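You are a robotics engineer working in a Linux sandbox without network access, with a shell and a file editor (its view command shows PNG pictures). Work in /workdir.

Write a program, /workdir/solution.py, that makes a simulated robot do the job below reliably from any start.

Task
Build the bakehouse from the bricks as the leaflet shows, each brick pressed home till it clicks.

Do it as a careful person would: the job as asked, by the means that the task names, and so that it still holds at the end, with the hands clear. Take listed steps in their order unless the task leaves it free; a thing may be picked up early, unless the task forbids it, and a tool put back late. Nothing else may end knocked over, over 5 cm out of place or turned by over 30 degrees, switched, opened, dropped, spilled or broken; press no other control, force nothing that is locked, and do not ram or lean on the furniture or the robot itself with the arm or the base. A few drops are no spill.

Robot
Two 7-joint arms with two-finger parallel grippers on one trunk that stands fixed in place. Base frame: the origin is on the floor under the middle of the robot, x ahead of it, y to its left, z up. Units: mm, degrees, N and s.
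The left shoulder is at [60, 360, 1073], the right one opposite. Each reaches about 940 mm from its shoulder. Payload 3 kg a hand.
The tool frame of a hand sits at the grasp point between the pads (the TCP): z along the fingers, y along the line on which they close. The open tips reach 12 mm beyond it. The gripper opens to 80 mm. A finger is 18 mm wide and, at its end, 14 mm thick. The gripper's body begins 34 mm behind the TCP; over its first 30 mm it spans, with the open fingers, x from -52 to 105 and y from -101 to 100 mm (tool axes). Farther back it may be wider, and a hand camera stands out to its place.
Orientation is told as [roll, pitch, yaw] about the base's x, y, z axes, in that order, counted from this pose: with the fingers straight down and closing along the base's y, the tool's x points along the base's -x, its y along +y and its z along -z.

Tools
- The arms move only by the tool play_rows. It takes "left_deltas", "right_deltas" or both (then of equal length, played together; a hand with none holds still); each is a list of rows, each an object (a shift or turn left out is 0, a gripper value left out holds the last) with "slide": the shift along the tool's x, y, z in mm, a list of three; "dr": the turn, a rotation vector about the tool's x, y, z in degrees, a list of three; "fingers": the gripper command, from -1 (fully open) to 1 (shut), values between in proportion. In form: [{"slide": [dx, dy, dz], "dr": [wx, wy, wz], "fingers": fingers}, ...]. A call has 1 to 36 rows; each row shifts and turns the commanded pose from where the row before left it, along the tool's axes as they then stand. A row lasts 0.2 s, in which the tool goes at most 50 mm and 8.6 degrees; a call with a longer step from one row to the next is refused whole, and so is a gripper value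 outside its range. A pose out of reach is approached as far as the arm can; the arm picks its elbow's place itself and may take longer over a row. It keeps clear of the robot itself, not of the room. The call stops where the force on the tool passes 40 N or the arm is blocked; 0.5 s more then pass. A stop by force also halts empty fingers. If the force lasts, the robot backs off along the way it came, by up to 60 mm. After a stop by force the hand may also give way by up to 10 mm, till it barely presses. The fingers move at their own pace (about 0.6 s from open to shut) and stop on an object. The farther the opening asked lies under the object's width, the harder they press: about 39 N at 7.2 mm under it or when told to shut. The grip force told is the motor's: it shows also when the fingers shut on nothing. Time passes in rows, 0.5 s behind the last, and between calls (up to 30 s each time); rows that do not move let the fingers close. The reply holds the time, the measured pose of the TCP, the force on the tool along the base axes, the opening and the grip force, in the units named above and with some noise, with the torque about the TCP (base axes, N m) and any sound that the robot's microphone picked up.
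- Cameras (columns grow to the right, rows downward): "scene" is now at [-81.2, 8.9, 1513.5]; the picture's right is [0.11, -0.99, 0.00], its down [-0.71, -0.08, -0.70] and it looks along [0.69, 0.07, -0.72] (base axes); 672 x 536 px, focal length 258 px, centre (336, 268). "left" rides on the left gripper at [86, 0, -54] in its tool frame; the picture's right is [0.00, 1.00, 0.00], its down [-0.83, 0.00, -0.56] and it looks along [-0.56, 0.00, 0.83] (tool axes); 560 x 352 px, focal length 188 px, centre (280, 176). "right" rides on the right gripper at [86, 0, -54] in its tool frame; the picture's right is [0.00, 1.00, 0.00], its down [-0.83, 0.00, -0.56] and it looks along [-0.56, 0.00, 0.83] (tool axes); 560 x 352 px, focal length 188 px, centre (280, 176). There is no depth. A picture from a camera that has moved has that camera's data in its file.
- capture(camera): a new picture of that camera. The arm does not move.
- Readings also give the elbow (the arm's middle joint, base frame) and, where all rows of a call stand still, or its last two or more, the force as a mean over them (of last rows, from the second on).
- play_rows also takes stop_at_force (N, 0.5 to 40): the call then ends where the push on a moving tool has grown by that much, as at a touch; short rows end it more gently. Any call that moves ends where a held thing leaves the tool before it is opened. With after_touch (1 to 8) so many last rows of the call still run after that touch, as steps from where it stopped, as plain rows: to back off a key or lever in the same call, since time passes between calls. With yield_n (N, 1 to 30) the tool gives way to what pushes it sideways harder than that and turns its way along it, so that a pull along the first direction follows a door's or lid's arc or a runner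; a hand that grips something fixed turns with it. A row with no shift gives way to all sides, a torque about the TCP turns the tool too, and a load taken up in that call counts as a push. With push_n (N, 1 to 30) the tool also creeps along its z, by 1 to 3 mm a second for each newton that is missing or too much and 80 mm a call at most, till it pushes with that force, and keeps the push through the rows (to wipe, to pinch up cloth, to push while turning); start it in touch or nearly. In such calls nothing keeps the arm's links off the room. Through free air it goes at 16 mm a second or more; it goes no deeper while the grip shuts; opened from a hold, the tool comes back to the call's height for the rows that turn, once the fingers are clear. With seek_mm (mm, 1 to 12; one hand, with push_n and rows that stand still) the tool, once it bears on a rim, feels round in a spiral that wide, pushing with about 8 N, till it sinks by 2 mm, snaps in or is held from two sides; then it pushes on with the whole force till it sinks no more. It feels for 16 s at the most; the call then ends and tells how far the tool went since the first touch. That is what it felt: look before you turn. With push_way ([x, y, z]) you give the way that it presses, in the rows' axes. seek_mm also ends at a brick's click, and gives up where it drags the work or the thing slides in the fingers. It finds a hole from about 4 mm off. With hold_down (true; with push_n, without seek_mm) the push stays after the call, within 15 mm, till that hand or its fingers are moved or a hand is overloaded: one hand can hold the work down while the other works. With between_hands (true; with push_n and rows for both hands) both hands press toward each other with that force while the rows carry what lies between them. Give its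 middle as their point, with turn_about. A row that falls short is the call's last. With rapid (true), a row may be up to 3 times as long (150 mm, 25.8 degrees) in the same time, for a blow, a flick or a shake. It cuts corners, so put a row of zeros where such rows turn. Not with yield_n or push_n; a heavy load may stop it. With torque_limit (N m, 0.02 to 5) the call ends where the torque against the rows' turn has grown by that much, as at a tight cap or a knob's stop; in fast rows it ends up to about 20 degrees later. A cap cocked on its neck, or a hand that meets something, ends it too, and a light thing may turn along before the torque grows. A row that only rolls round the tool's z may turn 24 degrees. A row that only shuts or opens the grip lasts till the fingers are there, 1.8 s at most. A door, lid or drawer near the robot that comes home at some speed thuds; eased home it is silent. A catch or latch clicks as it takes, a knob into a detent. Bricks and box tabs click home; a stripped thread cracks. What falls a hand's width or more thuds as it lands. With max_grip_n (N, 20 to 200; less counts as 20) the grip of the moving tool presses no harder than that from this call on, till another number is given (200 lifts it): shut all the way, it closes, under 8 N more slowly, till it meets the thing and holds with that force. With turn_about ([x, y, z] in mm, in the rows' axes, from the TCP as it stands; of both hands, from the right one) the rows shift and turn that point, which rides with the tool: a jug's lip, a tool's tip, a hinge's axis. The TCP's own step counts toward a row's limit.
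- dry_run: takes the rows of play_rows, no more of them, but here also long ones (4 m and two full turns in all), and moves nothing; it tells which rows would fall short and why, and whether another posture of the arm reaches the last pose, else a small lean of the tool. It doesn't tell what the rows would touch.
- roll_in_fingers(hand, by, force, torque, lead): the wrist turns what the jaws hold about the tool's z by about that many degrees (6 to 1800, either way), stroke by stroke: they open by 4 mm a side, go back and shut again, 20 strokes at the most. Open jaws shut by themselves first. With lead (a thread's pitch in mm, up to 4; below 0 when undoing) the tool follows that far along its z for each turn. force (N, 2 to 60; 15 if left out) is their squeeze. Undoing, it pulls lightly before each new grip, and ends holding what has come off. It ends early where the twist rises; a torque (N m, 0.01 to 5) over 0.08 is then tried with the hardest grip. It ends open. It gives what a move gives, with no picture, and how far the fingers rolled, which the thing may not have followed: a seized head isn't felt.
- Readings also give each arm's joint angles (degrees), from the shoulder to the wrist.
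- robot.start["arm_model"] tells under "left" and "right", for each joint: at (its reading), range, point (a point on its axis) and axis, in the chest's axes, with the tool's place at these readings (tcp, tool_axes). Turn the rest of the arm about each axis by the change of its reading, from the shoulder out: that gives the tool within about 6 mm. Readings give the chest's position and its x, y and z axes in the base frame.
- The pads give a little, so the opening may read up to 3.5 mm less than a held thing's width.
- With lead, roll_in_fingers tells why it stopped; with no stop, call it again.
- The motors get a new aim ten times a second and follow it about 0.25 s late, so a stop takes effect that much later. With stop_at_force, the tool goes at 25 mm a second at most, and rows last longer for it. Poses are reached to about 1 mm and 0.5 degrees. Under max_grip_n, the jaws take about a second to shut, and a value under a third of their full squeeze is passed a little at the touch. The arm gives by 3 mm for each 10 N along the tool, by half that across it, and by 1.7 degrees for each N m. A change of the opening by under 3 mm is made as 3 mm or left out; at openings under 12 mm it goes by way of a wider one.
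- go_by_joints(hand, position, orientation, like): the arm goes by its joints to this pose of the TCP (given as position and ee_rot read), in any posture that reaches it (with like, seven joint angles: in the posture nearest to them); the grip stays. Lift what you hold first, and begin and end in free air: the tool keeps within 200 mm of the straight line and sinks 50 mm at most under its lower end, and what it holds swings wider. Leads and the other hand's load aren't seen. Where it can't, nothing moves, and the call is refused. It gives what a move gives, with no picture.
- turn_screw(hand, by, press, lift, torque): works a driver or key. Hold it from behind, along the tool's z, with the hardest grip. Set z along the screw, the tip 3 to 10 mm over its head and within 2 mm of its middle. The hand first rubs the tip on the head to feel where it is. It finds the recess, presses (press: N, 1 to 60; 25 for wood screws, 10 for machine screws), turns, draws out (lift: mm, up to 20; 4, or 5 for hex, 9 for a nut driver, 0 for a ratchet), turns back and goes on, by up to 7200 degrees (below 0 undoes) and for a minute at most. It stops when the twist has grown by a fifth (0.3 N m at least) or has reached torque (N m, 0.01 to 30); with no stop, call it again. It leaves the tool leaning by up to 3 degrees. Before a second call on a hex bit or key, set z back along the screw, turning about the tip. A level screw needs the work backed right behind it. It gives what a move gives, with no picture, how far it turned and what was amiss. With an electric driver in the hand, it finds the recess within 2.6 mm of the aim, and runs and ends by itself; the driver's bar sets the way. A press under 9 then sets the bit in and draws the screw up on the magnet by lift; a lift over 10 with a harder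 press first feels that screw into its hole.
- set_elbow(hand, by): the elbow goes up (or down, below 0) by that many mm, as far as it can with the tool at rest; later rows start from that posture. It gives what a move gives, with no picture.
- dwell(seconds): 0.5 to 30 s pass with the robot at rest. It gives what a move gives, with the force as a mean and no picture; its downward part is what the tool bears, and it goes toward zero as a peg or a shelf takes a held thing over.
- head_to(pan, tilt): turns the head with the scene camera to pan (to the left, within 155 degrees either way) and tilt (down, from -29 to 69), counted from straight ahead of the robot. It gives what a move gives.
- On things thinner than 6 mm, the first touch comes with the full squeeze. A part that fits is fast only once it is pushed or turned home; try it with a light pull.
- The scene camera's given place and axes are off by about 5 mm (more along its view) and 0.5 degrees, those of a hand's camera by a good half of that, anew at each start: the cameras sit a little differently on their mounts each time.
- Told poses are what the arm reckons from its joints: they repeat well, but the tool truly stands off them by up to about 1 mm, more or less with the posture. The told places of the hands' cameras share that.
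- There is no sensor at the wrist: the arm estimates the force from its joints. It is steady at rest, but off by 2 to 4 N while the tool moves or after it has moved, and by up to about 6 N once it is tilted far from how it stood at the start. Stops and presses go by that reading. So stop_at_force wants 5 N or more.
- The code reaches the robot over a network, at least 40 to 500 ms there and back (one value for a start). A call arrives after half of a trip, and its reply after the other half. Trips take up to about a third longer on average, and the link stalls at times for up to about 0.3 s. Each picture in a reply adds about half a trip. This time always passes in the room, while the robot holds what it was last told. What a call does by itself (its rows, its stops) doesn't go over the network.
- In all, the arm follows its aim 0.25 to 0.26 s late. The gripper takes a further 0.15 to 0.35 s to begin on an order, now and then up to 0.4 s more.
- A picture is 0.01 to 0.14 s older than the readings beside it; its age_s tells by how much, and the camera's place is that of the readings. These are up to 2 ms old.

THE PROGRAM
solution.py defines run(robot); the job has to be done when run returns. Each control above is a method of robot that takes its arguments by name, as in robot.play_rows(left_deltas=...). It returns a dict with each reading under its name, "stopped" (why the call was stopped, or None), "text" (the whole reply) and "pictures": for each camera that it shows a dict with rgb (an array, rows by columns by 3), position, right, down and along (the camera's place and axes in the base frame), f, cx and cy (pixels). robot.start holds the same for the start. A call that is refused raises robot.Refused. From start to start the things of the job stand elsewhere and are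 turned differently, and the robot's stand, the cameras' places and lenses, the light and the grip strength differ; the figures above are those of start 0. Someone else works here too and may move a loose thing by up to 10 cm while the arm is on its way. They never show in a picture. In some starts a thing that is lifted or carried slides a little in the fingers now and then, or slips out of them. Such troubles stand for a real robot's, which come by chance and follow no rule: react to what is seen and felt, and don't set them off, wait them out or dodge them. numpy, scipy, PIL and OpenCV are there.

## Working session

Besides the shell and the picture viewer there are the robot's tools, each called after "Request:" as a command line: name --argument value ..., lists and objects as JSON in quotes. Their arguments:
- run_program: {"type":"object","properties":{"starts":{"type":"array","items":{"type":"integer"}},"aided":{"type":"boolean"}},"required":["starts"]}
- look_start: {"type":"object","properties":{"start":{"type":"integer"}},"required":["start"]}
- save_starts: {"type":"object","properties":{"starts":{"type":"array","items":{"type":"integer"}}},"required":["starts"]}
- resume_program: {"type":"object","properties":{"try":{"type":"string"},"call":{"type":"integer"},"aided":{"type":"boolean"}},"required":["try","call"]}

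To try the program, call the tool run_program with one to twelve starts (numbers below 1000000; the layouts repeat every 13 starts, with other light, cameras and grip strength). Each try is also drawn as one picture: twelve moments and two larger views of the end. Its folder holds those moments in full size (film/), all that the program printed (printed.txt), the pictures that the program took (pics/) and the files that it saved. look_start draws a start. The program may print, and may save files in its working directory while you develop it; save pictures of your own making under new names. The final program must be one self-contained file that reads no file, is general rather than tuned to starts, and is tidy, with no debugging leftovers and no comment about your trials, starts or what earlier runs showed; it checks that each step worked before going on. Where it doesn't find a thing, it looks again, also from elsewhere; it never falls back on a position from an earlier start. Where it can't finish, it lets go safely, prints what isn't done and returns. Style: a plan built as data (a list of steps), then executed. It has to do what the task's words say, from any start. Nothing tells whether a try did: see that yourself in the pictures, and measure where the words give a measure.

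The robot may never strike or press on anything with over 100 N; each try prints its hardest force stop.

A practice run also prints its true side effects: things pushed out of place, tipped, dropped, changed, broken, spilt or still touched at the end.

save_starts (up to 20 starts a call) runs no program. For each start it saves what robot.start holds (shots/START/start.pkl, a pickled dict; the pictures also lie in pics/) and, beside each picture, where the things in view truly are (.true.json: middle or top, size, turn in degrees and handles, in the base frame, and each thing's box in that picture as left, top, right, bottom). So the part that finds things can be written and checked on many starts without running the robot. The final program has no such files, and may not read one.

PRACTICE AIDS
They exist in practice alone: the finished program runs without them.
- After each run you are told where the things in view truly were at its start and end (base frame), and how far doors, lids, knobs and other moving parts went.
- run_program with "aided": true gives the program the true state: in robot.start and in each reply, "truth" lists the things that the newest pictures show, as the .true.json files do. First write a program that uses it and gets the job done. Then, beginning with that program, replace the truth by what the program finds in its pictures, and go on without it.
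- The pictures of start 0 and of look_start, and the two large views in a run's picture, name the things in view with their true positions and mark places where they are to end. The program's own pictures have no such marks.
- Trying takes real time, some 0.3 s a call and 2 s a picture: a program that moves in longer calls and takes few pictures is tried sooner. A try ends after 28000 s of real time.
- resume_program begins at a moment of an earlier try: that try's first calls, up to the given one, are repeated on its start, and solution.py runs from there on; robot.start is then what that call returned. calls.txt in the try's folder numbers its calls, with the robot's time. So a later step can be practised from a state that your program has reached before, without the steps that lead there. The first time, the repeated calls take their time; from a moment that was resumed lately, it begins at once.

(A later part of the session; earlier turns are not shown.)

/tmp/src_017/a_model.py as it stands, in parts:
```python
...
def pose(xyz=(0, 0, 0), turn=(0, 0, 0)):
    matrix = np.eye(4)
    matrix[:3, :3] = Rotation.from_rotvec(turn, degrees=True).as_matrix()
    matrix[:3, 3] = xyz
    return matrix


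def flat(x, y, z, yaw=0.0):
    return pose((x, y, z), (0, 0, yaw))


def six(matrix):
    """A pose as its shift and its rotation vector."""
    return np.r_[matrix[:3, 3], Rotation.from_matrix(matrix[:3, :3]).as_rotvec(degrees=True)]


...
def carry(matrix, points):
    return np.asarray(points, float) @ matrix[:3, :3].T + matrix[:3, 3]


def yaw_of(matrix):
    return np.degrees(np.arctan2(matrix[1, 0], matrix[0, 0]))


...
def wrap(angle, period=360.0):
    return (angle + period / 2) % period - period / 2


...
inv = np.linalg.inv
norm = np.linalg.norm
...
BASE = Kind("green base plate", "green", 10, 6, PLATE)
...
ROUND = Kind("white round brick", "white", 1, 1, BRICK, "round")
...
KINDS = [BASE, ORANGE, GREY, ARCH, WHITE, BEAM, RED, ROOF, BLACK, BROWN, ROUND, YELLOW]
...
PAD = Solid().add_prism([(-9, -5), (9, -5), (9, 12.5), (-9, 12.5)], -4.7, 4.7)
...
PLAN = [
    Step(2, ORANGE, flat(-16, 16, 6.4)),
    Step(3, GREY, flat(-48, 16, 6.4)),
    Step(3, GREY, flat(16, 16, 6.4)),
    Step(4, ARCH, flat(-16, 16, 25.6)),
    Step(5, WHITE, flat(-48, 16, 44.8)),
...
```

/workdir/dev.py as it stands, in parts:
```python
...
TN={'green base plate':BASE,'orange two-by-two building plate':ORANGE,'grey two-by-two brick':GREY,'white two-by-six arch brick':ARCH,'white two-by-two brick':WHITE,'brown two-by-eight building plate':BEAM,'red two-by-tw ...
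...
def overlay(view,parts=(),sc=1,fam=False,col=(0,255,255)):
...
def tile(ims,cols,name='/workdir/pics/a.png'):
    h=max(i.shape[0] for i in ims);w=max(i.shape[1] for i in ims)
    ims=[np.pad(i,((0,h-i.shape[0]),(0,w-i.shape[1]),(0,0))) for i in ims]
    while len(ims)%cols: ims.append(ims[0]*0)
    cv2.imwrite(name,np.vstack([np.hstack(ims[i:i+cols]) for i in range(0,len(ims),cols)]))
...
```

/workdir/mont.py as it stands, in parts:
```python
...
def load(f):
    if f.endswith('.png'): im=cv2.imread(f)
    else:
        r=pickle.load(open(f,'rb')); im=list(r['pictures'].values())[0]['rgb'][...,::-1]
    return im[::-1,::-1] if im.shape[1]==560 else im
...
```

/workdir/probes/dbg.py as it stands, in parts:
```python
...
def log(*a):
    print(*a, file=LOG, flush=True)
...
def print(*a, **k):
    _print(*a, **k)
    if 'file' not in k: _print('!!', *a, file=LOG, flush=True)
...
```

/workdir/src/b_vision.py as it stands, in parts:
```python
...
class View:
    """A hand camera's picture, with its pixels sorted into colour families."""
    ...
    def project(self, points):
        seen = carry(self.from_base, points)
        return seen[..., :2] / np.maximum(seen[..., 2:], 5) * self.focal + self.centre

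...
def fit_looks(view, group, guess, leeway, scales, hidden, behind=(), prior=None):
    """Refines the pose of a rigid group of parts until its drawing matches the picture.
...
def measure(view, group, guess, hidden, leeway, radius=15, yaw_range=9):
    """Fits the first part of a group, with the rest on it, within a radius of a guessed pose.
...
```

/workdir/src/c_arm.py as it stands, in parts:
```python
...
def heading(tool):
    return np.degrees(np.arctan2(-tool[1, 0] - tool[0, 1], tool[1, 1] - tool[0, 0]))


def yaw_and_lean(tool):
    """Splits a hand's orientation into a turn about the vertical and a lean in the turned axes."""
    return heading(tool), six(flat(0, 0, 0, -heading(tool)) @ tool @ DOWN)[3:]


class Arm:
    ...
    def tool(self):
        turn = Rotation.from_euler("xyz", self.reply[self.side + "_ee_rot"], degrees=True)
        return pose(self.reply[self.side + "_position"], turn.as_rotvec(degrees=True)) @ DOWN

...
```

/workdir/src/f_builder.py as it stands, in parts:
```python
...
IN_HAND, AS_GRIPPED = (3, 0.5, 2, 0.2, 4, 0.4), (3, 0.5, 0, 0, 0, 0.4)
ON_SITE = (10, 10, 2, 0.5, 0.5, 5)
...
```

```bash
cd /workdir && cat > seatdata.py <<'P'
from dev import *
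import re
KN={k.name:k for k in KINDS}
def tparts(d): return [(TN[t['name']],t) for t in d['truth'] if t['name'] in TN and 'centre' in t]
def true_house(d):
    ps=tparts(d); b=[t for k,t in ps if k is BASE]
    if not b: return None
    b=b[0]; yaw=min((b['yaw'],b['yaw']+180),key=lambda y:abs(wrap(y-yaw_of(d['base']))))
    at=flat(*b['centre'][:2],740,yaw); A=[np.zeros(2)];B=[np.array(b['centre'][:2])]
    for st in PLAN[:d['built']]:
        p=(at@st.at)[:3,3]+(0,0,(st.kind.height+4.2)/2)
        c=[t for k,t in ps if k is st.kind and norm(np.array(t['centre'])-p)<3]
        if c: A.append(st.at[:2,3]);B.append(np.array(c[0]['centre'][:2]))
    A=np.c_[np.array(A),np.zeros(len(A))];B=np.array(B)
    r=least_squares(lambda v:np.r_[(carry(flat(v[0],v[1],0,v[2]),A)[:,:2]-B).ravel(),v[2]-yaw],[*b['centre'][:2],yaw])
    return flat(r.x[0],r.x[1],740,r.x[2])
def cases(runs):
    for f in sorted(sum((glob.glob(f'runs/{r:03d}_*/log.txt') for r in runs),[])):
        last=None;looks=[];fresh=False
        for l in open(f):
            m=re.match(r'  look v(\d+)',l)
            if m: looks.append(int(m[1]));fresh=True
            if l.startswith('PERFORM'): first=len(looks)
            if l.startswith('  settled') and fresh:
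                fresh=False
                yield f[:-8],looks[first-1],looks[first],looks[-2],looks[-1]
def ld(folder,n):
    d=pickle.load(open(f'{folder}/v{n:03d}.pkl','rb')); return View(d['pic'],d['mount'],d['width']),d
def true_part(d):
    kind=KN[d['load'][0]]; p=(d['tool']@d['load'][1])[:3,3]+(0,0,(kind.height+4.2)/2)
    c=[t for k,t in tparts(d) if k is kind and norm(np.array(t['centre'])-p)<9]
    return c[0] if c else None
P
cat > t19.py <<'P'
from seatdata import *
rows=[]
for folder,n0,n1,n2,n3 in cases([24]):
    v,d=ld(folder,n3); H=true_house(d); tp=true_part(d)
    if H is None or tp is None: continue
    kind=KN[d['load'][0]]; step=PLAN[d['built']]
    group=[(BASE,np.eye(4))]+[(s.kind,s.at) for s in PLAN[:d['built']]]
    cover=v.cover([carry(v.tool@d['load'][1],kind.box)],4)
    fit=measure(v,group,d['base'],v.blind|cover,ON_SITE,0)
    if not fit: continue
    R=flat(0,0,0,heading(v.tool)+180)[:3,:3]   # x toward the camera
    eh=R.T@((fit.pose@step.at)[:3,3]-(H@step.at)[:3,3])
    mid=np.array([0,0,(kind.height+4.2)/2])
    eg=R.T@(carry(v.tool@d['load'][2],mid)-tp['centre'])
    pads=[(PAD,v.tool@pose((0,s*(kind.half[1]+4.7),0))) for s in(-1,1)]
    scene=(np.zeros_like(v.hand),[(k,fit.pose@a) for k,a in group]+pads); turning=(1,1,1,1,1,kind is not ROUND)
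    f1=fit_looks(v,[(kind,np.eye(4))],v.tool@d['load'][1],np.multiply(IN_HAND,turning),(1.6,1.1,.8,.7),*scene)
    ch=six(inv(v.tool@d['load'][2])@f1.pose)
    f2=fit_looks(v,[(kind,np.eye(4))],v.tool@d['load'][2]@pose((ch[0],0,0)),np.multiply(AS_GRIPPED,turning),(1.1,.8,.7),*scene)
    e1=R.T@(carry(f1.pose,mid)-tp['centre']); e2=R.T@(carry(f2.pose,mid)-tp['centre'])
    tilt=yaw_and_lean(v.tool)[1][1]
    rows.append((folder,n3,kind.name,tilt,eh,eg,e1,e2,fit.misfit,f2.misfit,tp['tilt'],ch))
    print(folder[9:],n3,d['side'][0],f'{kind.name[:12]:12s}',f'{tilt:3.0f}','H',eh.round(1),'G',eg.round(1),'free',e1.round(1),'fix',e2.round(1),f'{f2.misfit:.2f}','REL',(e2-eh)[:2].round(1),tp['tilt'],flush=True)
pickle.dump(rows,open('/tmp/rows19.pkl','wb'))
P
time python t19.py > /tmp/o19.txt; cat /tmp/o19.txt | sed 's/  */ /g' | awk 'NR%2==0' | cut -c6-
```

```text
0 37 r grey brick 0 H [0.4 0.6 0.3] G [ 1.4 -0.7 0.2] free [ 1.1 -0.4 2.1] fix [-1. -0.5 0.2] 0.80 REL [-1.5 -1.1] 0
0 69 r white arch -0 H [ 0.8 -0.5 2. ] G [ 1.5 -0.8 0.8] free [ 0.7 -0.7 2.7] fix [-0.5 -1.1 0.8] 0.84 REL [-1.3 -0.7] 0
0 77 l white brick 0 H [-0.2 0.2 -0.6] G [ 0.5 -0.1 -1. ] free [-0.1 -0.1 -0.9] fix [-0.2 -0.1 -1. ] 0.40 REL [ 0. -0.3] 0
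0 86 l long brown p -15 H [ 0.2 0.4 -0.7] G [-3.8 0.7 -1.2] free [-3.3 0.7 -1.9] fix [-3.1 0.6 -1.2] 0.75 REL [-3.3 0.2] 0
0 92 r red brick 0 H [ 1.1 -0.2 1.7] G [ 0.5 -0.5 2.4] free [-0.1 -0.2 1.6] fix [ 0.8 -0.2 2.4] 0.60 REL [-0.3 -0. ] 1
0 99 r red slope -0 H [0.8 0.3 1.9] G [ 0.6 -0.7 0.3] free [-0. -0.5 1.9] fix [-1.1 -0.5 0.4] 0.72 REL [-1.9 -0.7] 0
1 28 r grey brick 0 H [0.6 1.1 0.1] G [0.5 0.6 0.1] free [-0. 0.9 0.1] fix [0.1 0.9 0.1] 0.52 REL [-0.5 -0.2] 0
1 39 r white arch -0 H [ 0.9 0.1 -0. ] G [ 1.4 -0. -0.3] free [ 0.9 0.2 -0.3] fix [ 0.9 0.2 -0.3] 0.52 REL [0.1 0.1] 0
1 50 r white brick -0 H [0.7 0.3 0.4] G [ 1.2 -0.1 0.5] free [0.1 0.1 0.3] fix [0.5 0. 0.5] 0.43 REL [-0.2 -0.3] 0
1 61 r red brick 0 H [-0.6 0.8 0.2] G [-0.8 0.2 -0.2] free [-0.6 0.4 -0.3] fix [-0.5 0.4 -0.2] 0.46 REL [ 0.1 -0.4] 0
1 69 r red slope -0 H [0.7 0.1 0.6] G [ 0.6 -0.2 0.7] free [-0.6 0.1 0. ] fix [0.2 0. 0.7] 0.67 REL [-0.5 -0.1] 0
1 77 r brown brick 15 H [-0.2 0.1 -0.1] G [-1.4 -0.2 0.1] free [-1.2 0.1 -0.4] fix [-0.8 0.1 0.1] 0.58 REL [-0.7 0. ] 0
1 85 r yellow slope -15 H [ 0.5 0.7 -0.2] G [1.6 0.2 0.7] free [0.4 0.4 0.3] fix [1.5 0.3 0.7] 0.58 REL [ 1. -0.3] 0
10 39 r grey brick -15 H [ 0.6 -0.2 0.5] G [ 1.7 -0.5 0.8] free [ 0. -0.4 0.7] fix [ 0.4 -0.4 0.8] 0.55 REL [-0.1 -0.2] 0
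10 47 r white arch -0 H [ 0.5 -0.1 0.3] G [ 1.6 -0.1 0.3] free [1.1 0.1 0.9] fix [0.6 0. 0.3] 0.61 REL [0. 0.1] 0
10 55 l white brick -0 H [-0.3 0.5 0.2] G [-0.9 0.8 -0.8] free [-0.1 0.9 0.2] fix [-1.3 0.8 -0.8] 0.52 REL [-1. 0.3] 0
10 64 r red brick 0 H [0. 0.3 0.6] G [ 1.1 0.3 -0.2] free [ 0.2 0.3 -0.4] fix [ 0.4 0.3 -0.2] 0.43 REL [0.4 0.1] 0
10 74 l red slope 12 H [ 0.5 0.7 -1. ] G [-1.8 1. -0.4] free [-1. 0.9 -0.2] fix [-0.8 1. -0.5] 0.49 REL [-1.2 0.3] 4
10 83 r red slope -0 H [ 0.7 -0.2 1.4] G [ 0.3 -0.2 0.3] free [-0.3 -0.1 0. ] fix [-0.4 -0.2 0.3] 0.56 REL [-1.1 0.1] 0
11 46 l grey brick -0 H [ 0. -0.5 -0.5] G [ 0.4 -0.5 -0.7] free [ 0.2 -0.9 -0.3] fix [-0.3 -0.9 -0.7] 0.46 REL [-0.3 -0.4] 0
12 37 l grey brick -0 H [ 0.4 -0.2 -1.2] G [ 0.5 0.3 -0.5] free [ 0.8 0.4 -0.5] fix [ 0.9 0.5 -0.5] 0.52 REL [0.5 0.6] 0
12 48 r white arch -0 H [-1.1 -0.1 -0.7] G [-1.3 0.1 0.1] free [-1.2 -0.2 -0.5] fix [-0.5 -0.3 0.1] 0.59 REL [ 0.7 -0.2] 0
12 57 l white brick 0 H [ 0.3 -0.2 -1.2] G [-0.1 -0.6 -1.2] free [-0.1 -0.4 -1.2] fix [ 0. -0.4 -1.2] 0.49 REL [-0.3 -0.2] 0
12 65 r red brick 0 H [-1.4 -0.3 -0.7] G [-0.6 -0. -0.4] free [-1.7 -0.4 -1.3] fix [-0.4 -0.4 -0.4] 0.59 REL [ 1. -0.1] 0
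12 73 r red slope 0 H [-1. -0.3 0.2] G [-1.4 -0.4 0.7] free [-2. -0.7 -0.5] fix [-0.7 -0.8 0.7] 0.75 REL [ 0.3 -0.4] 1
12 81 l brown brick 15 H [-0.1 1.2 -0.4] G [-0.9 0.5 -0.8] free [-0.5 0.7 -1.4] fix [ 0.1 0.7 -0.8] 0.55 REL [ 0.2 -0.5] 0
12 90 r yellow slope -15 H [-1.6 0.1 -0.2] G [-1.4 0.6 0.8] free [-2. 0.4 0.3] fix [-0.7 0.3 0.8] 0.53 REL [0.9 0.2] 0
2 36 r grey brick -15 H [-0.4 0.5 -0.4] G [-0.5 0.6 0.3] free [-1.3 0.5 -0.8] fix [1.3 0.5 0.3] 0.82 REL [ 1.7 -0. ] 0
2 153 r grey brick 0 H [-0.5 0.4 -0.7] G [ 0.2 -0. 0.1] free [-0.7 -0.1 -1.1] fix [ 1.2 -0.2 0.1] 0.65 REL [ 1.6 -0.5] 0
2 162 r white brick -1 H [-0.9 0.3 -0.9] G [-1.3 0.3 0.5] free [-1.5 0.1 -0.7] fix [0.1 0.2 0.5] 0.68 REL [ 1. -0.1] 0
2 173 l long brown p -0 H [-0.9 -0.5 -0.8] G [-0.7 -0.6 -0.5] free [-0.9 -0.5 -0.9] fix [-0.5 -0.4 -0.5] 0.50 REL [0.3 0.1] 0
2 186 r red slope -5 H [-0.9 0.6 -0.7] G [-0.4 0.5 4.1] free [-3.1 0.7 0.7] fix [-1. 0.5 4.2] 0.85 REL [-0.1 -0.1] 5
2 198 r red slope -0 H [-0.5 0.7 -0.3] G [-0.3 1. 0.6] free [-1. 0.8 -0.6] fix [0.1 0.7 0.6] 0.80 REL [ 0.6 -0. ] 0
2 206 l brown brick 15 H [ 0.1 -0.8 -0.3] G [-0.7 0.1 -0.3] free [ 0.3 0.2 -0.8] fix [ 0.8 0.1 -0.3] 0.56 REL [0.7 0.9] 0
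2 217 r yellow slope -15 H [-1. 0.3 -0.5] G [-1.7 0.1 1.1] free [-1.3 0. 0.2] fix [ 0.4 -0.1 1.1] 0.74 REL [ 1.4 -0.3] 0
3 28 l orange plate -0 H [-0.3 0.2 -0.1] G [-0.2 -0.2 -0.8] free [ 0.3 -0.2 -0.2] fix [-0.3 -0.1 -0.8] 0.48 REL [-0. -0.3] 0
3 37 r grey brick 0 H [0.4 0.6 0.1] G [-0.1 0.1 0.4] free [-0.3 0.2 -0.2] fix [0.4 0.2 0.4] 0.52 REL [ 0.1 -0.4] 0
3 45 r white brick -1 H [ 0.6 -0.1 0.1] G [ 0.3 -0.8 -0.1] free [-0. -0.6 -0.4] fix [ 0.3 -0.6 -0.1] 0.45 REL [-0.3 -0.5] 0
3 53 l long brown p -0 H [ 0.2 0.5 -0.1] G [ 0.2 0.5 -0.8] free [-0.2 0.5 -0.8] fix [-0.2 0.5 -0.8] 0.48 REL [-0.4 0.1] 0
3 70 r red slope -0 H [0.3 0.4 0.4] G [ 0.2 -0.2 -0.2] free [ 0.1 -0. -0.3] fix [ 0.3 -0.1 -0.2] 0.35 REL [ 0. -0.5] 0
3 78 r black brick -0 H [-0.2 -0. -0.1] G [-0.8 -0.4 -0. ] free [-0.8 -0.2 -1.2] fix [ 1. -0.2 -0. ] 0.48 REL [ 1.2 -0.2] 0
3 86 l white round -3 H [-0.2 0.3 0.5] G [ 1.3 0.2 -0.7] free [-1.8 0.4 -1.6] fix [-0.4 0.4 -0.6] 0.47 REL [-0.3 0. ] 3
4 47 l orange plate -0 H [-1. 0.1 -0.2] G [-1.8 0.4 -0.6] free [-1.5 0.3 -0.5] fix [-1.6 0.2 -0.6] 0.44 REL [-0.5 0.1] 0
4 56 r grey brick 0 H [-0. 0.7 1.3] G [1.6 0.5 0.2] free [0.8 0.6 0.9] fix [-0.2 0.5 0.2] 0.55 REL [-0.1 -0.2] 0
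4 64 l white brick 0 H [-0.8 0.8 0. ] G [-0.3 0.5 -0.8] free [-1.1 0.4 -0.3] fix [-1.7 0.4 -0.8] 0.47 REL [-0.9 -0.4] 0
4 77 l long brown p -15 H [0.5 0.5 0.1] G [ 0.4 0.4 -0.6] free [-0.9 0.2 -0.6] fix [-0.8 0.2 -0.6] 0.47 REL [-1.3 -0.2] 1
4 86 r red slope -0 H [1. 0.6 1.7] G [0.7 0.9 2.3] free [0.3 1. 0.9] fix [1.2 1. 2.3] 0.67 REL [0.2 0.3] 1
4 95 r black brick -0 H [-0.1 -0.1 1.1] G [-1.5 -0. 0.8] free [-0.9 0. 0.8] fix [-0.8 0.1 0.8] 0.62 REL [-0.7 0.2] 0
4 103 l white round -2 H [-2.2 0.1 -0.1] G [-1.3 0.7 -0.2] free [-3.1 0.6 -1. ] fix [-1.9 0.6 -0.1] 0.49 REL [0.2 0.5] 3
5 33 l orange plate -0 H [1.2 0.7 0.2] G [ 1.7 0.7 -0.9] free [ 0.4 0.8 -0.1] fix [-0.5 0.8 -0.9] 0.46 REL [-1.8 0.1] 0
5 77 r grey brick -15 H [-1. -0.2 -0.7] G [-0.2 -0.4 -0.3] free [-1.3 -0.5 -1.4] fix [ 1.3 -0.4 -0.3] 0.70 REL [ 2.4 -0.2] 1
5 86 r grey brick -15 H [-1.1 -0.1 -0.9] G [-0. -0.4 0. ] free [-0.3 -0.5 -0.8] fix [ 2.1 -0.5 0. ] 0.68 REL [ 3.2 -0.4] 0
5 95 r grey brick -15 H [-0.9 -0.1 -0.8] G [ 0.1 0. -0.2] free [-1.8 -0.1 -1.3] fix [ 1.5 0. -0.2] 0.71 REL [2.4 0.2] 0
5 104 r grey brick -0 H [-0.7 -0.1 -0.7] G [-1.3 0.2 0.5] free [-1.3 0.1 -1. ] fix [0.7 0.1 0.5] 0.81 REL [1.4 0.2] 0
5 113 r grey brick -0 H [-0.8 -0.5 -0.9] G [-0.2 -0.1 0.3] free [-0.7 -0.1 -1.3] fix [ 1.4 -0. 0.2] 0.71 REL [2.2 0.5] 1
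5 122 r grey brick -0 H [-1.1 -0.2 -0.8] G [-0.8 -0.5 0.8] free [-1. -0.5 -0.8] fix [ 1.2 -0.6 0.8] 0.70 REL [ 2.3 -0.4] 0
6 34 r grey brick -0 H [ 0.6 -0.1 -0.1] G [ 0.8 0.1 -0. ] free [ 0.3 -0.1 -0.5] fix [ 1. -0.1 -0.1] 0.44 REL [0.3 0. ] 0
6 42 l white arch -0 H [ 0.1 1. -1. ] G [-0.8 0.4 -0.5] free [-0.2 0.4 -0.7] fix [-0. 0.4 -0.5] 0.41 REL [-0.1 -0.5] 0
6 52 l white brick -15 H [-0.5 0.8 -0.9] G [-0.2 1. -0.9] free [-0.2 1. -1. ] fix [-0. 0.9 -0.9] 0.63 REL [0.4 0.1] 0
6 60 r red brick -0 H [-0. 0.9 -0.4] G [-0.4 1.3 0.2] free [-0.3 1.2 -0.3] fix [0.2 1.2 0.2] 0.42 REL [0.3 0.3] 0
6 68 r red slope -0 H [ 0.9 -0.6 0.6] G [ 0.4 -0.8 -0.2] free [ 0. -1. -0.6] fix [ 0.6 -1. -0.2] 0.66 REL [-0.3 -0.4] 0
6 79 r brown brick 15 H [-0.7 0.8 0.2] G [-1.2 0.4 -0.2] free [-1.2 0.3 -1.2] fix [-0.3 0.3 -0.2] 0.60 REL [ 0.4 -0.5] 0
6 88 r yellow slope -15 H [ 0.4 -0.7 -0.6] G [ 0.6 0. -0.8] free [ 0.2 -0.1 -0.8] fix [ 0.2 -0.1 -0.8] 0.47 REL [-0.2 0.7] 0
7 45 r grey brick 0 H [-0.6 -0.6 -0.6] G [-0.7 -0.1 -0.2] free [-1.1 -0.3 -0.5] fix [-0.5 -0.3 -0.2] 0.53 REL [0.2 0.3] 0
7 116 l white arch -0 H [-1.1 -0.3 -1.1] G [-0.9 0.4 -0.1] free [-1. 0.2 -0.6] fix [-0.7 0.1 -0.1] 0.49 REL [0.4 0.4] 0
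7 126 l white brick -0 H [-1.2 -0.1 -0.7] G [-0.6 -0.2 0.2] free [-1.1 -0.5 -0.4] fix [-0.7 -0.5 0.2] 0.49 REL [ 0.6 -0.4] 0
7 134 r red brick -0 H [-1.7 0.6 -0.3] G [-1.4 0.5 0.6] free [-1.2 0.4 -0.4] fix [0.1 0.4 0.6] 0.58 REL [ 1.8 -0.3] 0
7 142 r red slope 0 H [-0.5 0.5 0.2] G [-0.9 0.7 0.4] free [-0.7 0.5 -0.3] fix [-0. 0.6 0.4] 0.68 REL [0.4 0.1] 0
7 154 l brown brick 15 H [-0.6 -0.3 -2. ] G [-0.3 -0.5 -0.4] free [-0.6 -0.8 -1.4] fix [ 0.1 -0.8 -0.4] 0.51 REL [ 0.7 -0.5] 0
7 163 l yellow slope 15 H [-1.2 0.3 -0.7] G [-0.5 -0.1 -0.5] free [-1.3 -0.3 -0.9] fix [-1. -0.3 -0.5] 0.41 REL [ 0.2 -0.6] 0
8 33 r grey brick -0 H [0.1 0.1 0. ] G [0. 0.6 0.2] free [-0.6 0.6 0.1] fix [-0.3 0.6 0.2] 0.50 REL [-0.5 0.5] 0
8 63 l white arch -0 H [-0.1 0. -1.1] G [-0.4 -0.3 -0.2] free [-0.1 -0.6 -0.8] fix [ 0.4 -0.6 -0.2] 0.52 REL [ 0.5 -0.6] 0
8 71 l white brick -0 H [-0.2 0.1 -0.6] G [-0.6 0.6 -0.6] free [-0.5 0.3 -0.7] fix [-0.5 0.3 -0.6] 0.54 REL [-0.2 0.1] 0
8 79 r red brick -0 H [-0.4 -0.1 0.1] G [ 0.1 -0.4 0.4] free [-0.3 -0.4 0.1] fix [-0. -0.4 0.4] 0.43 REL [ 0.4 -0.3] 0
8 87 l red slope 0 H [-0.1 0.3 -0.8] G [-0.6 0.5 -0.8] free [-0.3 0.3 -1.3] fix [ 0.5 0.2 -0.8] 0.78 REL [ 0.7 -0.1] 0
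8 116 l brown brick 15 H [-0.6 -0.4 -0.4] G [-2.6 -0.1 -0.4] free [-1.6 -0.2 -1.2] fix [-0.9 -0.2 -0.4] 0.52 REL [-0.3 0.1] 0
8 128 l yellow slope 15 H [-0.6 -0.4 -0.7] G [-0.2 0.5 -0.1] free [-0.5 0.2 -0.3] fix [-0.4 0.2 -0.1] 0.43 REL [0.2 0.5] 0
real	2m30.535s
user	4m19.262s
sys	0m2.358s
```

```bash
cd /workdir && cat > t20.py <<'P'
import pickle,numpy as np
np.set_printoptions(precision=2,suppress=True)
rows=[r for r in pickle.load(open('/tmp/rows19.pkl','rb')) if r[10]<2]
print(len(rows))
H,G,F,X=[np.array([r[i] for r in rows]) for i in (4,5,6,7)]
tilt=np.array([r[3] for r in rows])
def s(n,e): print(f'{n:22s} mean {e.mean():5.2f} sd {e.std():.2f} p95 {np.percentile(abs(e-e.mean()),95):.2f} max {abs(e-e.mean()).max():.2f}')
s('fix-H x',(X-H)[:,0]);s('free-H x',(F-H)[:,0]);s('G-H x',(G-H)[:,0]);s('avg free,G',((F+G)/2-H)[:,0]);s('avg all',((F+G+X)/3-H)[:,0]);s('y',(X-H)[:,1]);s('free-H z',(F-H)[:,2]);s('G-H z',(G-H)[:,2])
for nm,sel in (('t0',abs(tilt)<6),('t-15',tilt<-6),('t15',tilt>6)):
    print(nm,sel.sum());s(' fix',(X-H)[sel,0]);s(' free',(F-H)[sel,0]);s(' G',(G-H)[sel,0]);s(' avg',((F+G)/2-H)[sel,0])
for k in sorted(set(r[2] for r in rows)):
    sel=np.array([r[2]==k for r in rows]); print(k,sel.sum(),'free',(F-H)[sel].mean(0),(F-H)[sel].std(0),'G',(G-H)[sel].mean(0),(G-H)[sel].std(0))
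for k in sorted(set(r[0] for r in rows)):
    sel=np.array([r[0]==k for r in rows]); print(k,sel.sum(),'free',(F-H)[sel].mean(0),(F-H)[sel].std(0),'G',(G-H)[sel].mean(0),(G-H)[sel].std(0))
P
python t20.py
```

```text
143
fix-H x                mean  0.14 sd 1.14 p95 2.53 max 3.48
free-H x               mean -0.39 sd 0.66 p95 1.14 max 3.16
G-H x                  mean -0.05 sd 0.89 p95 1.84 max 3.99
avg free,G             mean -0.22 sd 0.69 p95 1.40 max 3.56
avg all                mean -0.10 sd 0.72 p95 1.46 max 3.53
y                      mean -0.04 sd 0.38 p95 0.70 max 1.05
free-H z               mean -0.16 sd 0.61 p95 1.17 max 3.11
G-H z                  mean  0.30 sd 0.92 p95 1.44 max 4.30
t0 104
 fix                   mean  0.07 sd 0.94 p95 1.99 max 3.26
 free                  mean -0.31 sd 0.50 p95 0.98 max 1.66
 G                     mean  0.03 sd 0.68 p95 1.38 max 2.85
 avg                   mean -0.14 sd 0.53 p95 0.96 max 1.49
t-15 20
 fix                   mean  0.84 sd 1.84 p95 3.82 max 4.19
 free                  mean -0.65 sd 1.06 p95 2.75 max 2.90
 G                     mean -0.12 sd 1.52 p95 3.88 max 3.92
 avg                   mean -0.39 sd 1.13 p95 2.08 max 3.39
t15 19
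 fix                   mean -0.23 sd 0.85 p95 1.85 max 2.17
 free                  mean -0.53 sd 0.76 p95 1.84 max 1.95
 G                     mean -0.43 sd 0.91 p95 1.68 max 2.38
 avg                   mean -0.48 sd 0.73 p95 1.59 max 1.72
black brick 8 free [-0.65 -0.04 -0.45] [0.43 0.45 0.41] G [-0.74 -0.04  0.48] [0.84 0.48 0.57]
brown brick 7 free [-0.4  -0.04 -0.52] [0.44 0.5  0.6 ] G [-0.85 -0.06  0.22] [0.68 0.49 0.63]
grey brick 34 free [-0.2   0.   -0.08] [0.47 0.41 0.47] G [0.42 0.05 0.53] [0.65 0.44 0.71]
long brown plate 12 free [-1.06  0.08 -0.44] [1.14 0.21 0.48] G [-0.87  0.07  0.19] [1.47 0.2  1.16]
orange plate 12 free [-0.28  0.1   0.07] [0.49 0.36 0.36] G [0.29 0.11 0.18] [1.   0.34 0.87]
red brick 10 free [-0.14 -0.03 -0.27] [0.51 0.22 0.39] G [-0.01 -0.01  0.33] [0.62 0.33 0.64]
red slope 20 free [-0.83 -0.09 -0.5 ] [0.76 0.42 0.95] G [-0.33 -0.14  0.11] [0.61 0.41 1.26]
white arch 10 free [-0.   -0.12  0.33] [0.27 0.31 0.28] G [ 0.09 -0.06  0.32] [0.55 0.34 0.73]
white brick 20 free [-0.23 -0.14 -0.07] [0.38 0.23 0.44] G [ 0.09 -0.11  0.07] [0.62 0.31 1.08]
white round brick 1 free [-0.88 -0.47 -0.59] [0. 0. 0.] G [-0.13 -0.7   0.37] [0. 0. 0.]
yellow slope 9 free [-0.14 -0.07  0.39] [0.28 0.42 0.34] G [0.08 0.   0.58] [0.59 0.5  0.71]
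runs/024_start0 12 free [-1.   -0.07  0.24] [1.3  0.48 1.18] G [-0.59 -0.22  0.04] [1.68 0.52 1.36]
runs/024_start1 14 free [-0.48 -0.04 -0.29] [0.45 0.31 0.36] G [ 0.13 -0.25  0.04] [0.63 0.3  0.4 ]
runs/024_start10 10 free [-0.42  0.22 -0.04] [0.83 0.35 0.72] G [ 0.25  0.09 -0.32] [1.05 0.33 0.55]
runs/024_start11 2 free [ 0.08 -0.37  0.33] [0.15 0.03 0.12] G [ 0.29  0.09 -0.08] [0.1  0.04 0.11]
runs/024_start12 13 free [-0.38 -0.07 -0.34] [0.57 0.32 0.64] G [-0.24 -0.03  0.27] [0.66 0.37 0.47]
runs/024_start2 15 free [-0.36 -0.12 -0.03] [0.39 0.39 0.38] G [-0.21 -0.05  1.35] [0.59 0.37 1.05]
runs/024_start3 13 free [-0.29 -0.23 -0.4 ] [0.7  0.18 0.71] G [-0.15 -0.36 -0.14] [0.42 0.24 0.59]
runs/024_start4 12 free [-0.32  0.   -0.24] [0.67 0.25 0.37] G [-0.    0.04 -0.45] [0.97 0.26 0.54]
runs/024_start5 13 free [-0.24  0.09 -0.26] [0.45 0.35 0.24] G [0.51 0.17 0.88] [0.54 0.35 0.67]
runs/024_start6 13 free [-0.33 -0.01 -0.31] [0.32 0.44 0.5 ] G [-0.03  0.08  0.05] [0.43 0.45 0.42]
runs/024_start7 13 free [-0.21 -0.11  0.01] [0.36 0.37 0.44] G [0.18 0.07 1.06] [0.92 0.38 1.01]
runs/024_start8 13 free [-0.36  0.03 -0.07] [0.37 0.35 0.32] G [-0.43  0.22  0.27] [0.82 0.36 0.26]
```

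```bash
cd /workdir && cat > t21.py <<'P'
from seatdata import *
ims=[]
for folder,n0,n1,n2,n3 in cases([24]):
    v,d=ld(folder,n3)
    if d['load'][0]!=sys.argv[1]: continue
    kind=KN[d['load'][0]]
    for n in (n1,n3):
        v,d=ld(folder,n); at=v.tool@d['load'][2]
        for parts in ([],[(kind,at)]):
            im=overlay(v,parts,5); c=v.project(carry(at,(0,0,10))).astype(int); c=(v.size-c)*5
            ims.append(im[c[1]-130:c[1]+130,c[0]-100:c[0]+100])
    if len(ims)>=24: break
tile(ims,8)
P
python t21.py 'white round brick'
```

```text
(no output)
```

View /workdir/pics/a.png

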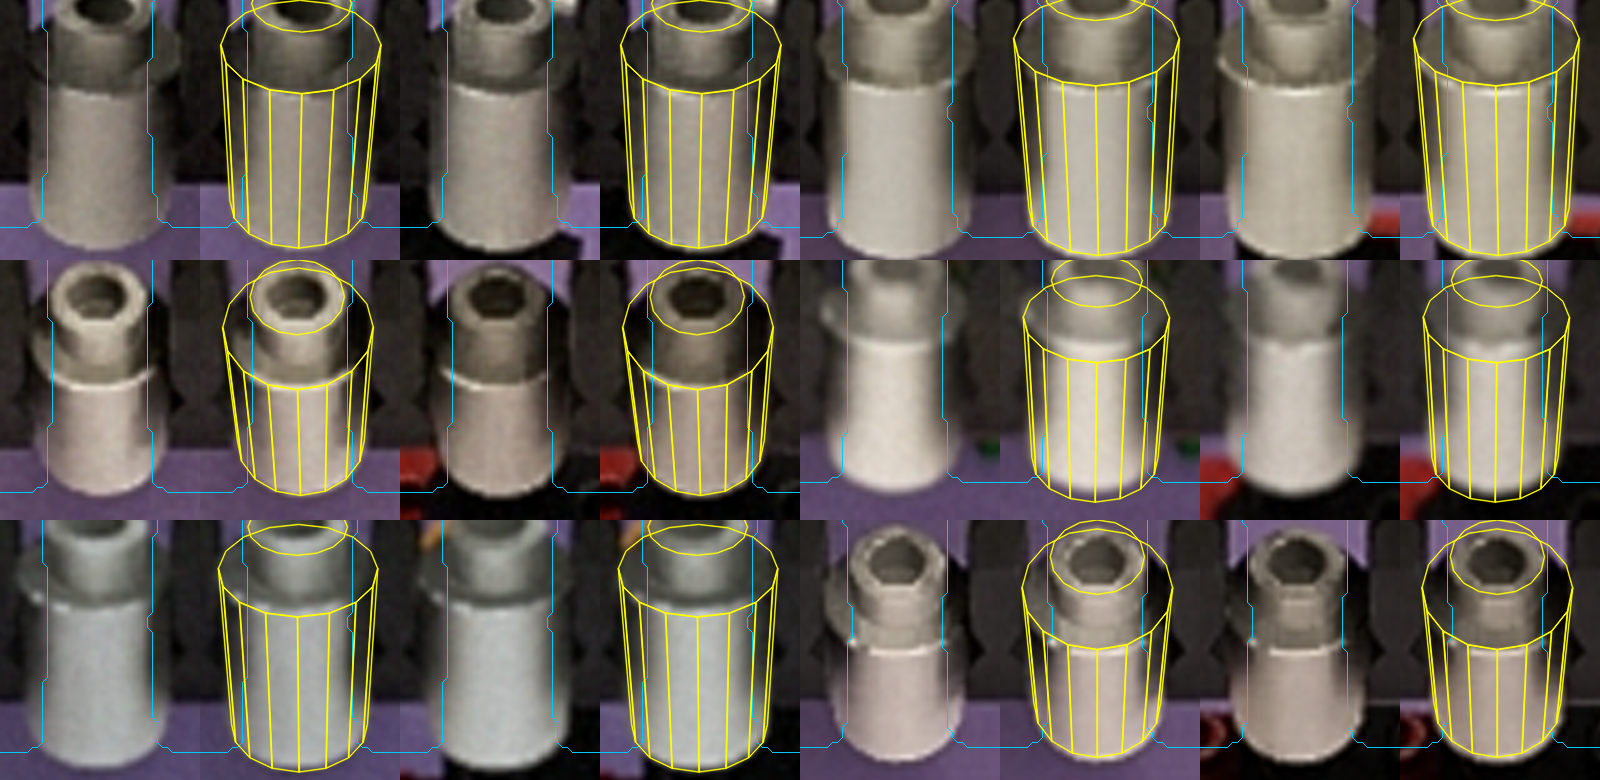

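```bash
cd /workdir && cat > t22.py <<'P'
from seatdata import *
rows=pickle.load(open('/tmp/rows19.pkl','rb'))
ims=[]
for r in rows:
    if r[2] in ('red slope','long brown plate'):
        v,d=ld(r[0],r[1]); at=v.tool@d['load'][2]
        face=round(wrap(yaw_of(at)-heading(v.tool)-180))
        print(r[0][9:],r[1],r[2],round(r[3]),'face',face,'free-H',(r[6]-r[4]).round(1),'G-H',(r[5]-r[4]).round(1),'ch',r[11][[0,2,4]].round(1),round(r[9],2),r[10])
P
python t22.py | sort -k3,4 -k7n
```

```text
start0 81 long brown plate -15 face 180 free-H [-3.4 -0.1 -1. ] G-H [-0.7 -0.2  3.8] ch [ 2.6 -4.7  0.7] 0.91 0
start0 86 long brown plate -15 face 180 free-H [-3.6  0.4 -1.2] G-H [-4.   0.3 -0.5] ch [-0.5 -0.7  0.6] 0.75 0
start0 88 long brown plate -15 face 180 free-H [-0.7 -0.3 -0.3] G-H [-4.  -0.2 -0.7] ch [-3.3  0.4  0.3] 0.47 1
start1 57 long brown plate 0 face 180 free-H [-1.   0.2 -0.1] G-H [-0.5 -0.   0.3] ch [ 0.5 -0.3 -0.5] 0.65 0
start10 59 long brown plate 0 face -180 free-H [-0.1  0.4  0.3] G-H [ 0.1  0.3 -0.2] ch [0.2 0.5 0. ] 0.47 0
start12 61 long brown plate 0 face 180 free-H [-0.6  0.3 -0.9] G-H [0.2 0.2 0.1] ch [ 0.9 -1.  -0.2] 0.58 0
start2 173 long brown plate 0 face -180 free-H [-0.   0.1 -0.1] G-H [ 0.2 -0.1  0.3] ch [ 0.2 -0.4  0.1] 0.5 0
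start3 53 long brown plate 0 face -180 free-H [-0.5  0.1 -0.7] G-H [-0.   0.1 -0.7] ch [ 0.4  0.  -0.1] 0.48 0
start4 77 long brown plate -15 face -180 free-H [-1.4 -0.3 -0.7] G-H [-0.1 -0.  -0.6] ch [ 1.4 -0.1 -0.1] 0.47 1
start6 56 long brown plate 0 face -180 free-H [-0.3  0.1  0. ] G-H [-0.1  0.1  0.1] ch [ 0.2 -0.1 -0.3] 0.43 0
start7 130 long brown plate 0 face 180 free-H [-0.4  0.1 -0.8] G-H [-0.1  0.4  0. ] ch [ 0.2 -0.8  0.1] 0.58 0
start8 75 long brown plate 0 face 180 free-H [-0.8 -0.1  0.2] G-H [-1.4  0.2  0.4] ch [-0.6 -0.3  0. ] 0.47 0
start0 97 red slope 0 face 0 free-H [-2.   0.7  3. ] G-H [-1.3  0.4  1.5] ch [-0.7  1.4  0.1] 0.72 0
start0 99 red slope 0 face 0 free-H [-0.9 -0.8 -0. ] G-H [-0.3 -1.  -1.6] ch [-0.7  1.5  0.5] 0.72 0
start1 65 red slope 0 face 0 free-H [ 0.3  0.  -1. ] G-H [ 1.1 -0.2 -0.7] ch [-0.8 -0.3 -0.3] 0.41 1
start1 69 red slope 0 face 0 free-H [-1.3 -0.  -0.6] G-H [-0.2 -0.3  0.1] ch [-1.4 -0.7  1.1] 0.67 0
start10 68 red slope 15 face 0 free-H [-2.5  0.9  0.2] G-H [-1.9  0.7 -0.1] ch [-0.2  0.3 -1.8] 0.51 0
start10 74 red slope 12 face 0 free-H [-1.4  0.2  0.8] G-H [-2.3  0.3  0.6] ch [ 1.3  0.3 -2.4] 0.49 4
start10 79 red slope 13 face 0 free-H [-1.5  0.3  1. ] G-H [-1.2  0.2  0.4] ch [ 0.2  0.6 -2.8] 0.49 3
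start10 83 red slope 0 face 0 free-H [-1.   0.1 -1.3] G-H [-0.3 -0.  -1.1] ch [-1.2 -0.2  2.7] 0.56 0
start12 69 red slope 0 face 0 free-H [-0.3  0.  -1.4] G-H [-0.6 -0.2 -0.8] ch [ 0.4 -0.6 -0.4] 0.45 0
start12 73 red slope 0 face 0 free-H [-1.  -0.3 -0.7] G-H [-0.4 -0.1  0.5] ch [-0.8 -1.2  0.9] 0.75 1
start2 198 red slope 0 face 0 free-H [-0.5  0.1 -0.3] G-H [0.2 0.2 0.9] ch [-0.7 -1.3 -0.1] 0.8 0
start3 70 red slope 0 face 0 free-H [-0.1 -0.4 -0.8] G-H [-0.1 -0.7 -0.6] ch [-0.1 -0.2 -0.1] 0.35 0
start4 86 red slope 0 face 0 free-H [-0.6  0.4 -0.8] G-H [-0.2  0.2  0.7] ch [-0.2 -1.5 -1. ] 0.67 1
start4 91 red slope 0 face 0 free-H [-1.3 -0.  -0.8] G-H [-0.5  0.1 -0.8] ch [-0.8  0.1 -0.2] 0.64 0
start6 64 red slope 0 face 0 free-H [ 0.3 -0.6  0.2] G-H [ 0.4 -0.5  0.2] ch [ 0.1  0.1 -1. ] 0.4 1
start6 68 red slope 0 face 0 free-H [-0.9 -0.4 -1.2] G-H [-0.5 -0.2 -0.8] ch [-0.4 -0.4  0.2] 0.66 0
start7 138 red slope 0 face 0 free-H [-0.4 -0.3 -0.6] G-H [-0.9 -0.1  0.1] ch [ 0.6 -0.7 -0.4] 0.52 0
start7 142 red slope 0 face 0 free-H [-0.2  0.1 -0.5] G-H [-0.4  0.2  0.2] ch [ 0.2 -0.7 -0.1] 0.68 0
start8 83 red slope 0 face 0 free-H [-0.9  0.  -0.4] G-H [-0.5  0.  -0.1] ch [-0.4 -0.3 -0.4] 0.48 0
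start2 186 red slope -5 face 180 free-H [-2.2  0.2  1.4] G-H [ 0.5 -0.1  4.8] ch [ 1.4 -3.6  5. ] 0.85 5
start2 188 red slope -5 face 180 free-H [-0.8 -0.8 -0.4] G-H [ 0.3 -0.7  4.6] ch [-0.3 -5.   5.1] 0.87 1
start3 74 red slope 15 face 180 free-H [-2.4 -0.4 -2. ] G-H [-0.3 -0.7 -0. ] ch [ 2.  -2.   0.3] 0.64 0
start8 87 red slope 0 face 180 free-H [-0.1 -0.  -0.5] G-H [-0.4  0.2 -0. ] ch [-0.2 -0.4 -0.3] 0.78 0
```

```bash
cd /workdir && cat > t23.py <<'P'
from seatdata import *
ims=[]
for a in sys.argv[1:]:
    s,n=a.split(':'); v,d=ld(f'runs/024_start{s}',int(n)); kind=KN[d['load'][0]]; at=v.tool@d['load'][2]
    for parts in ([],[(kind,at)]):
        im=overlay(v,parts,3); c=v.project(carry(at,(0,0,10))).astype(int); c=(v.size-c)*3
        im=im[max(c[1]-170,0):c[1]+190,c[0]-200:c[0]+200].copy(); cv2.putText(im,a,(5,15),0,.5,(0,255,255),1); ims.append(im)
tile(ims,4)
P
python t23.py 0:97 10:74 2:186 3:74 0:86 2:198
```

```text
(no output)
```

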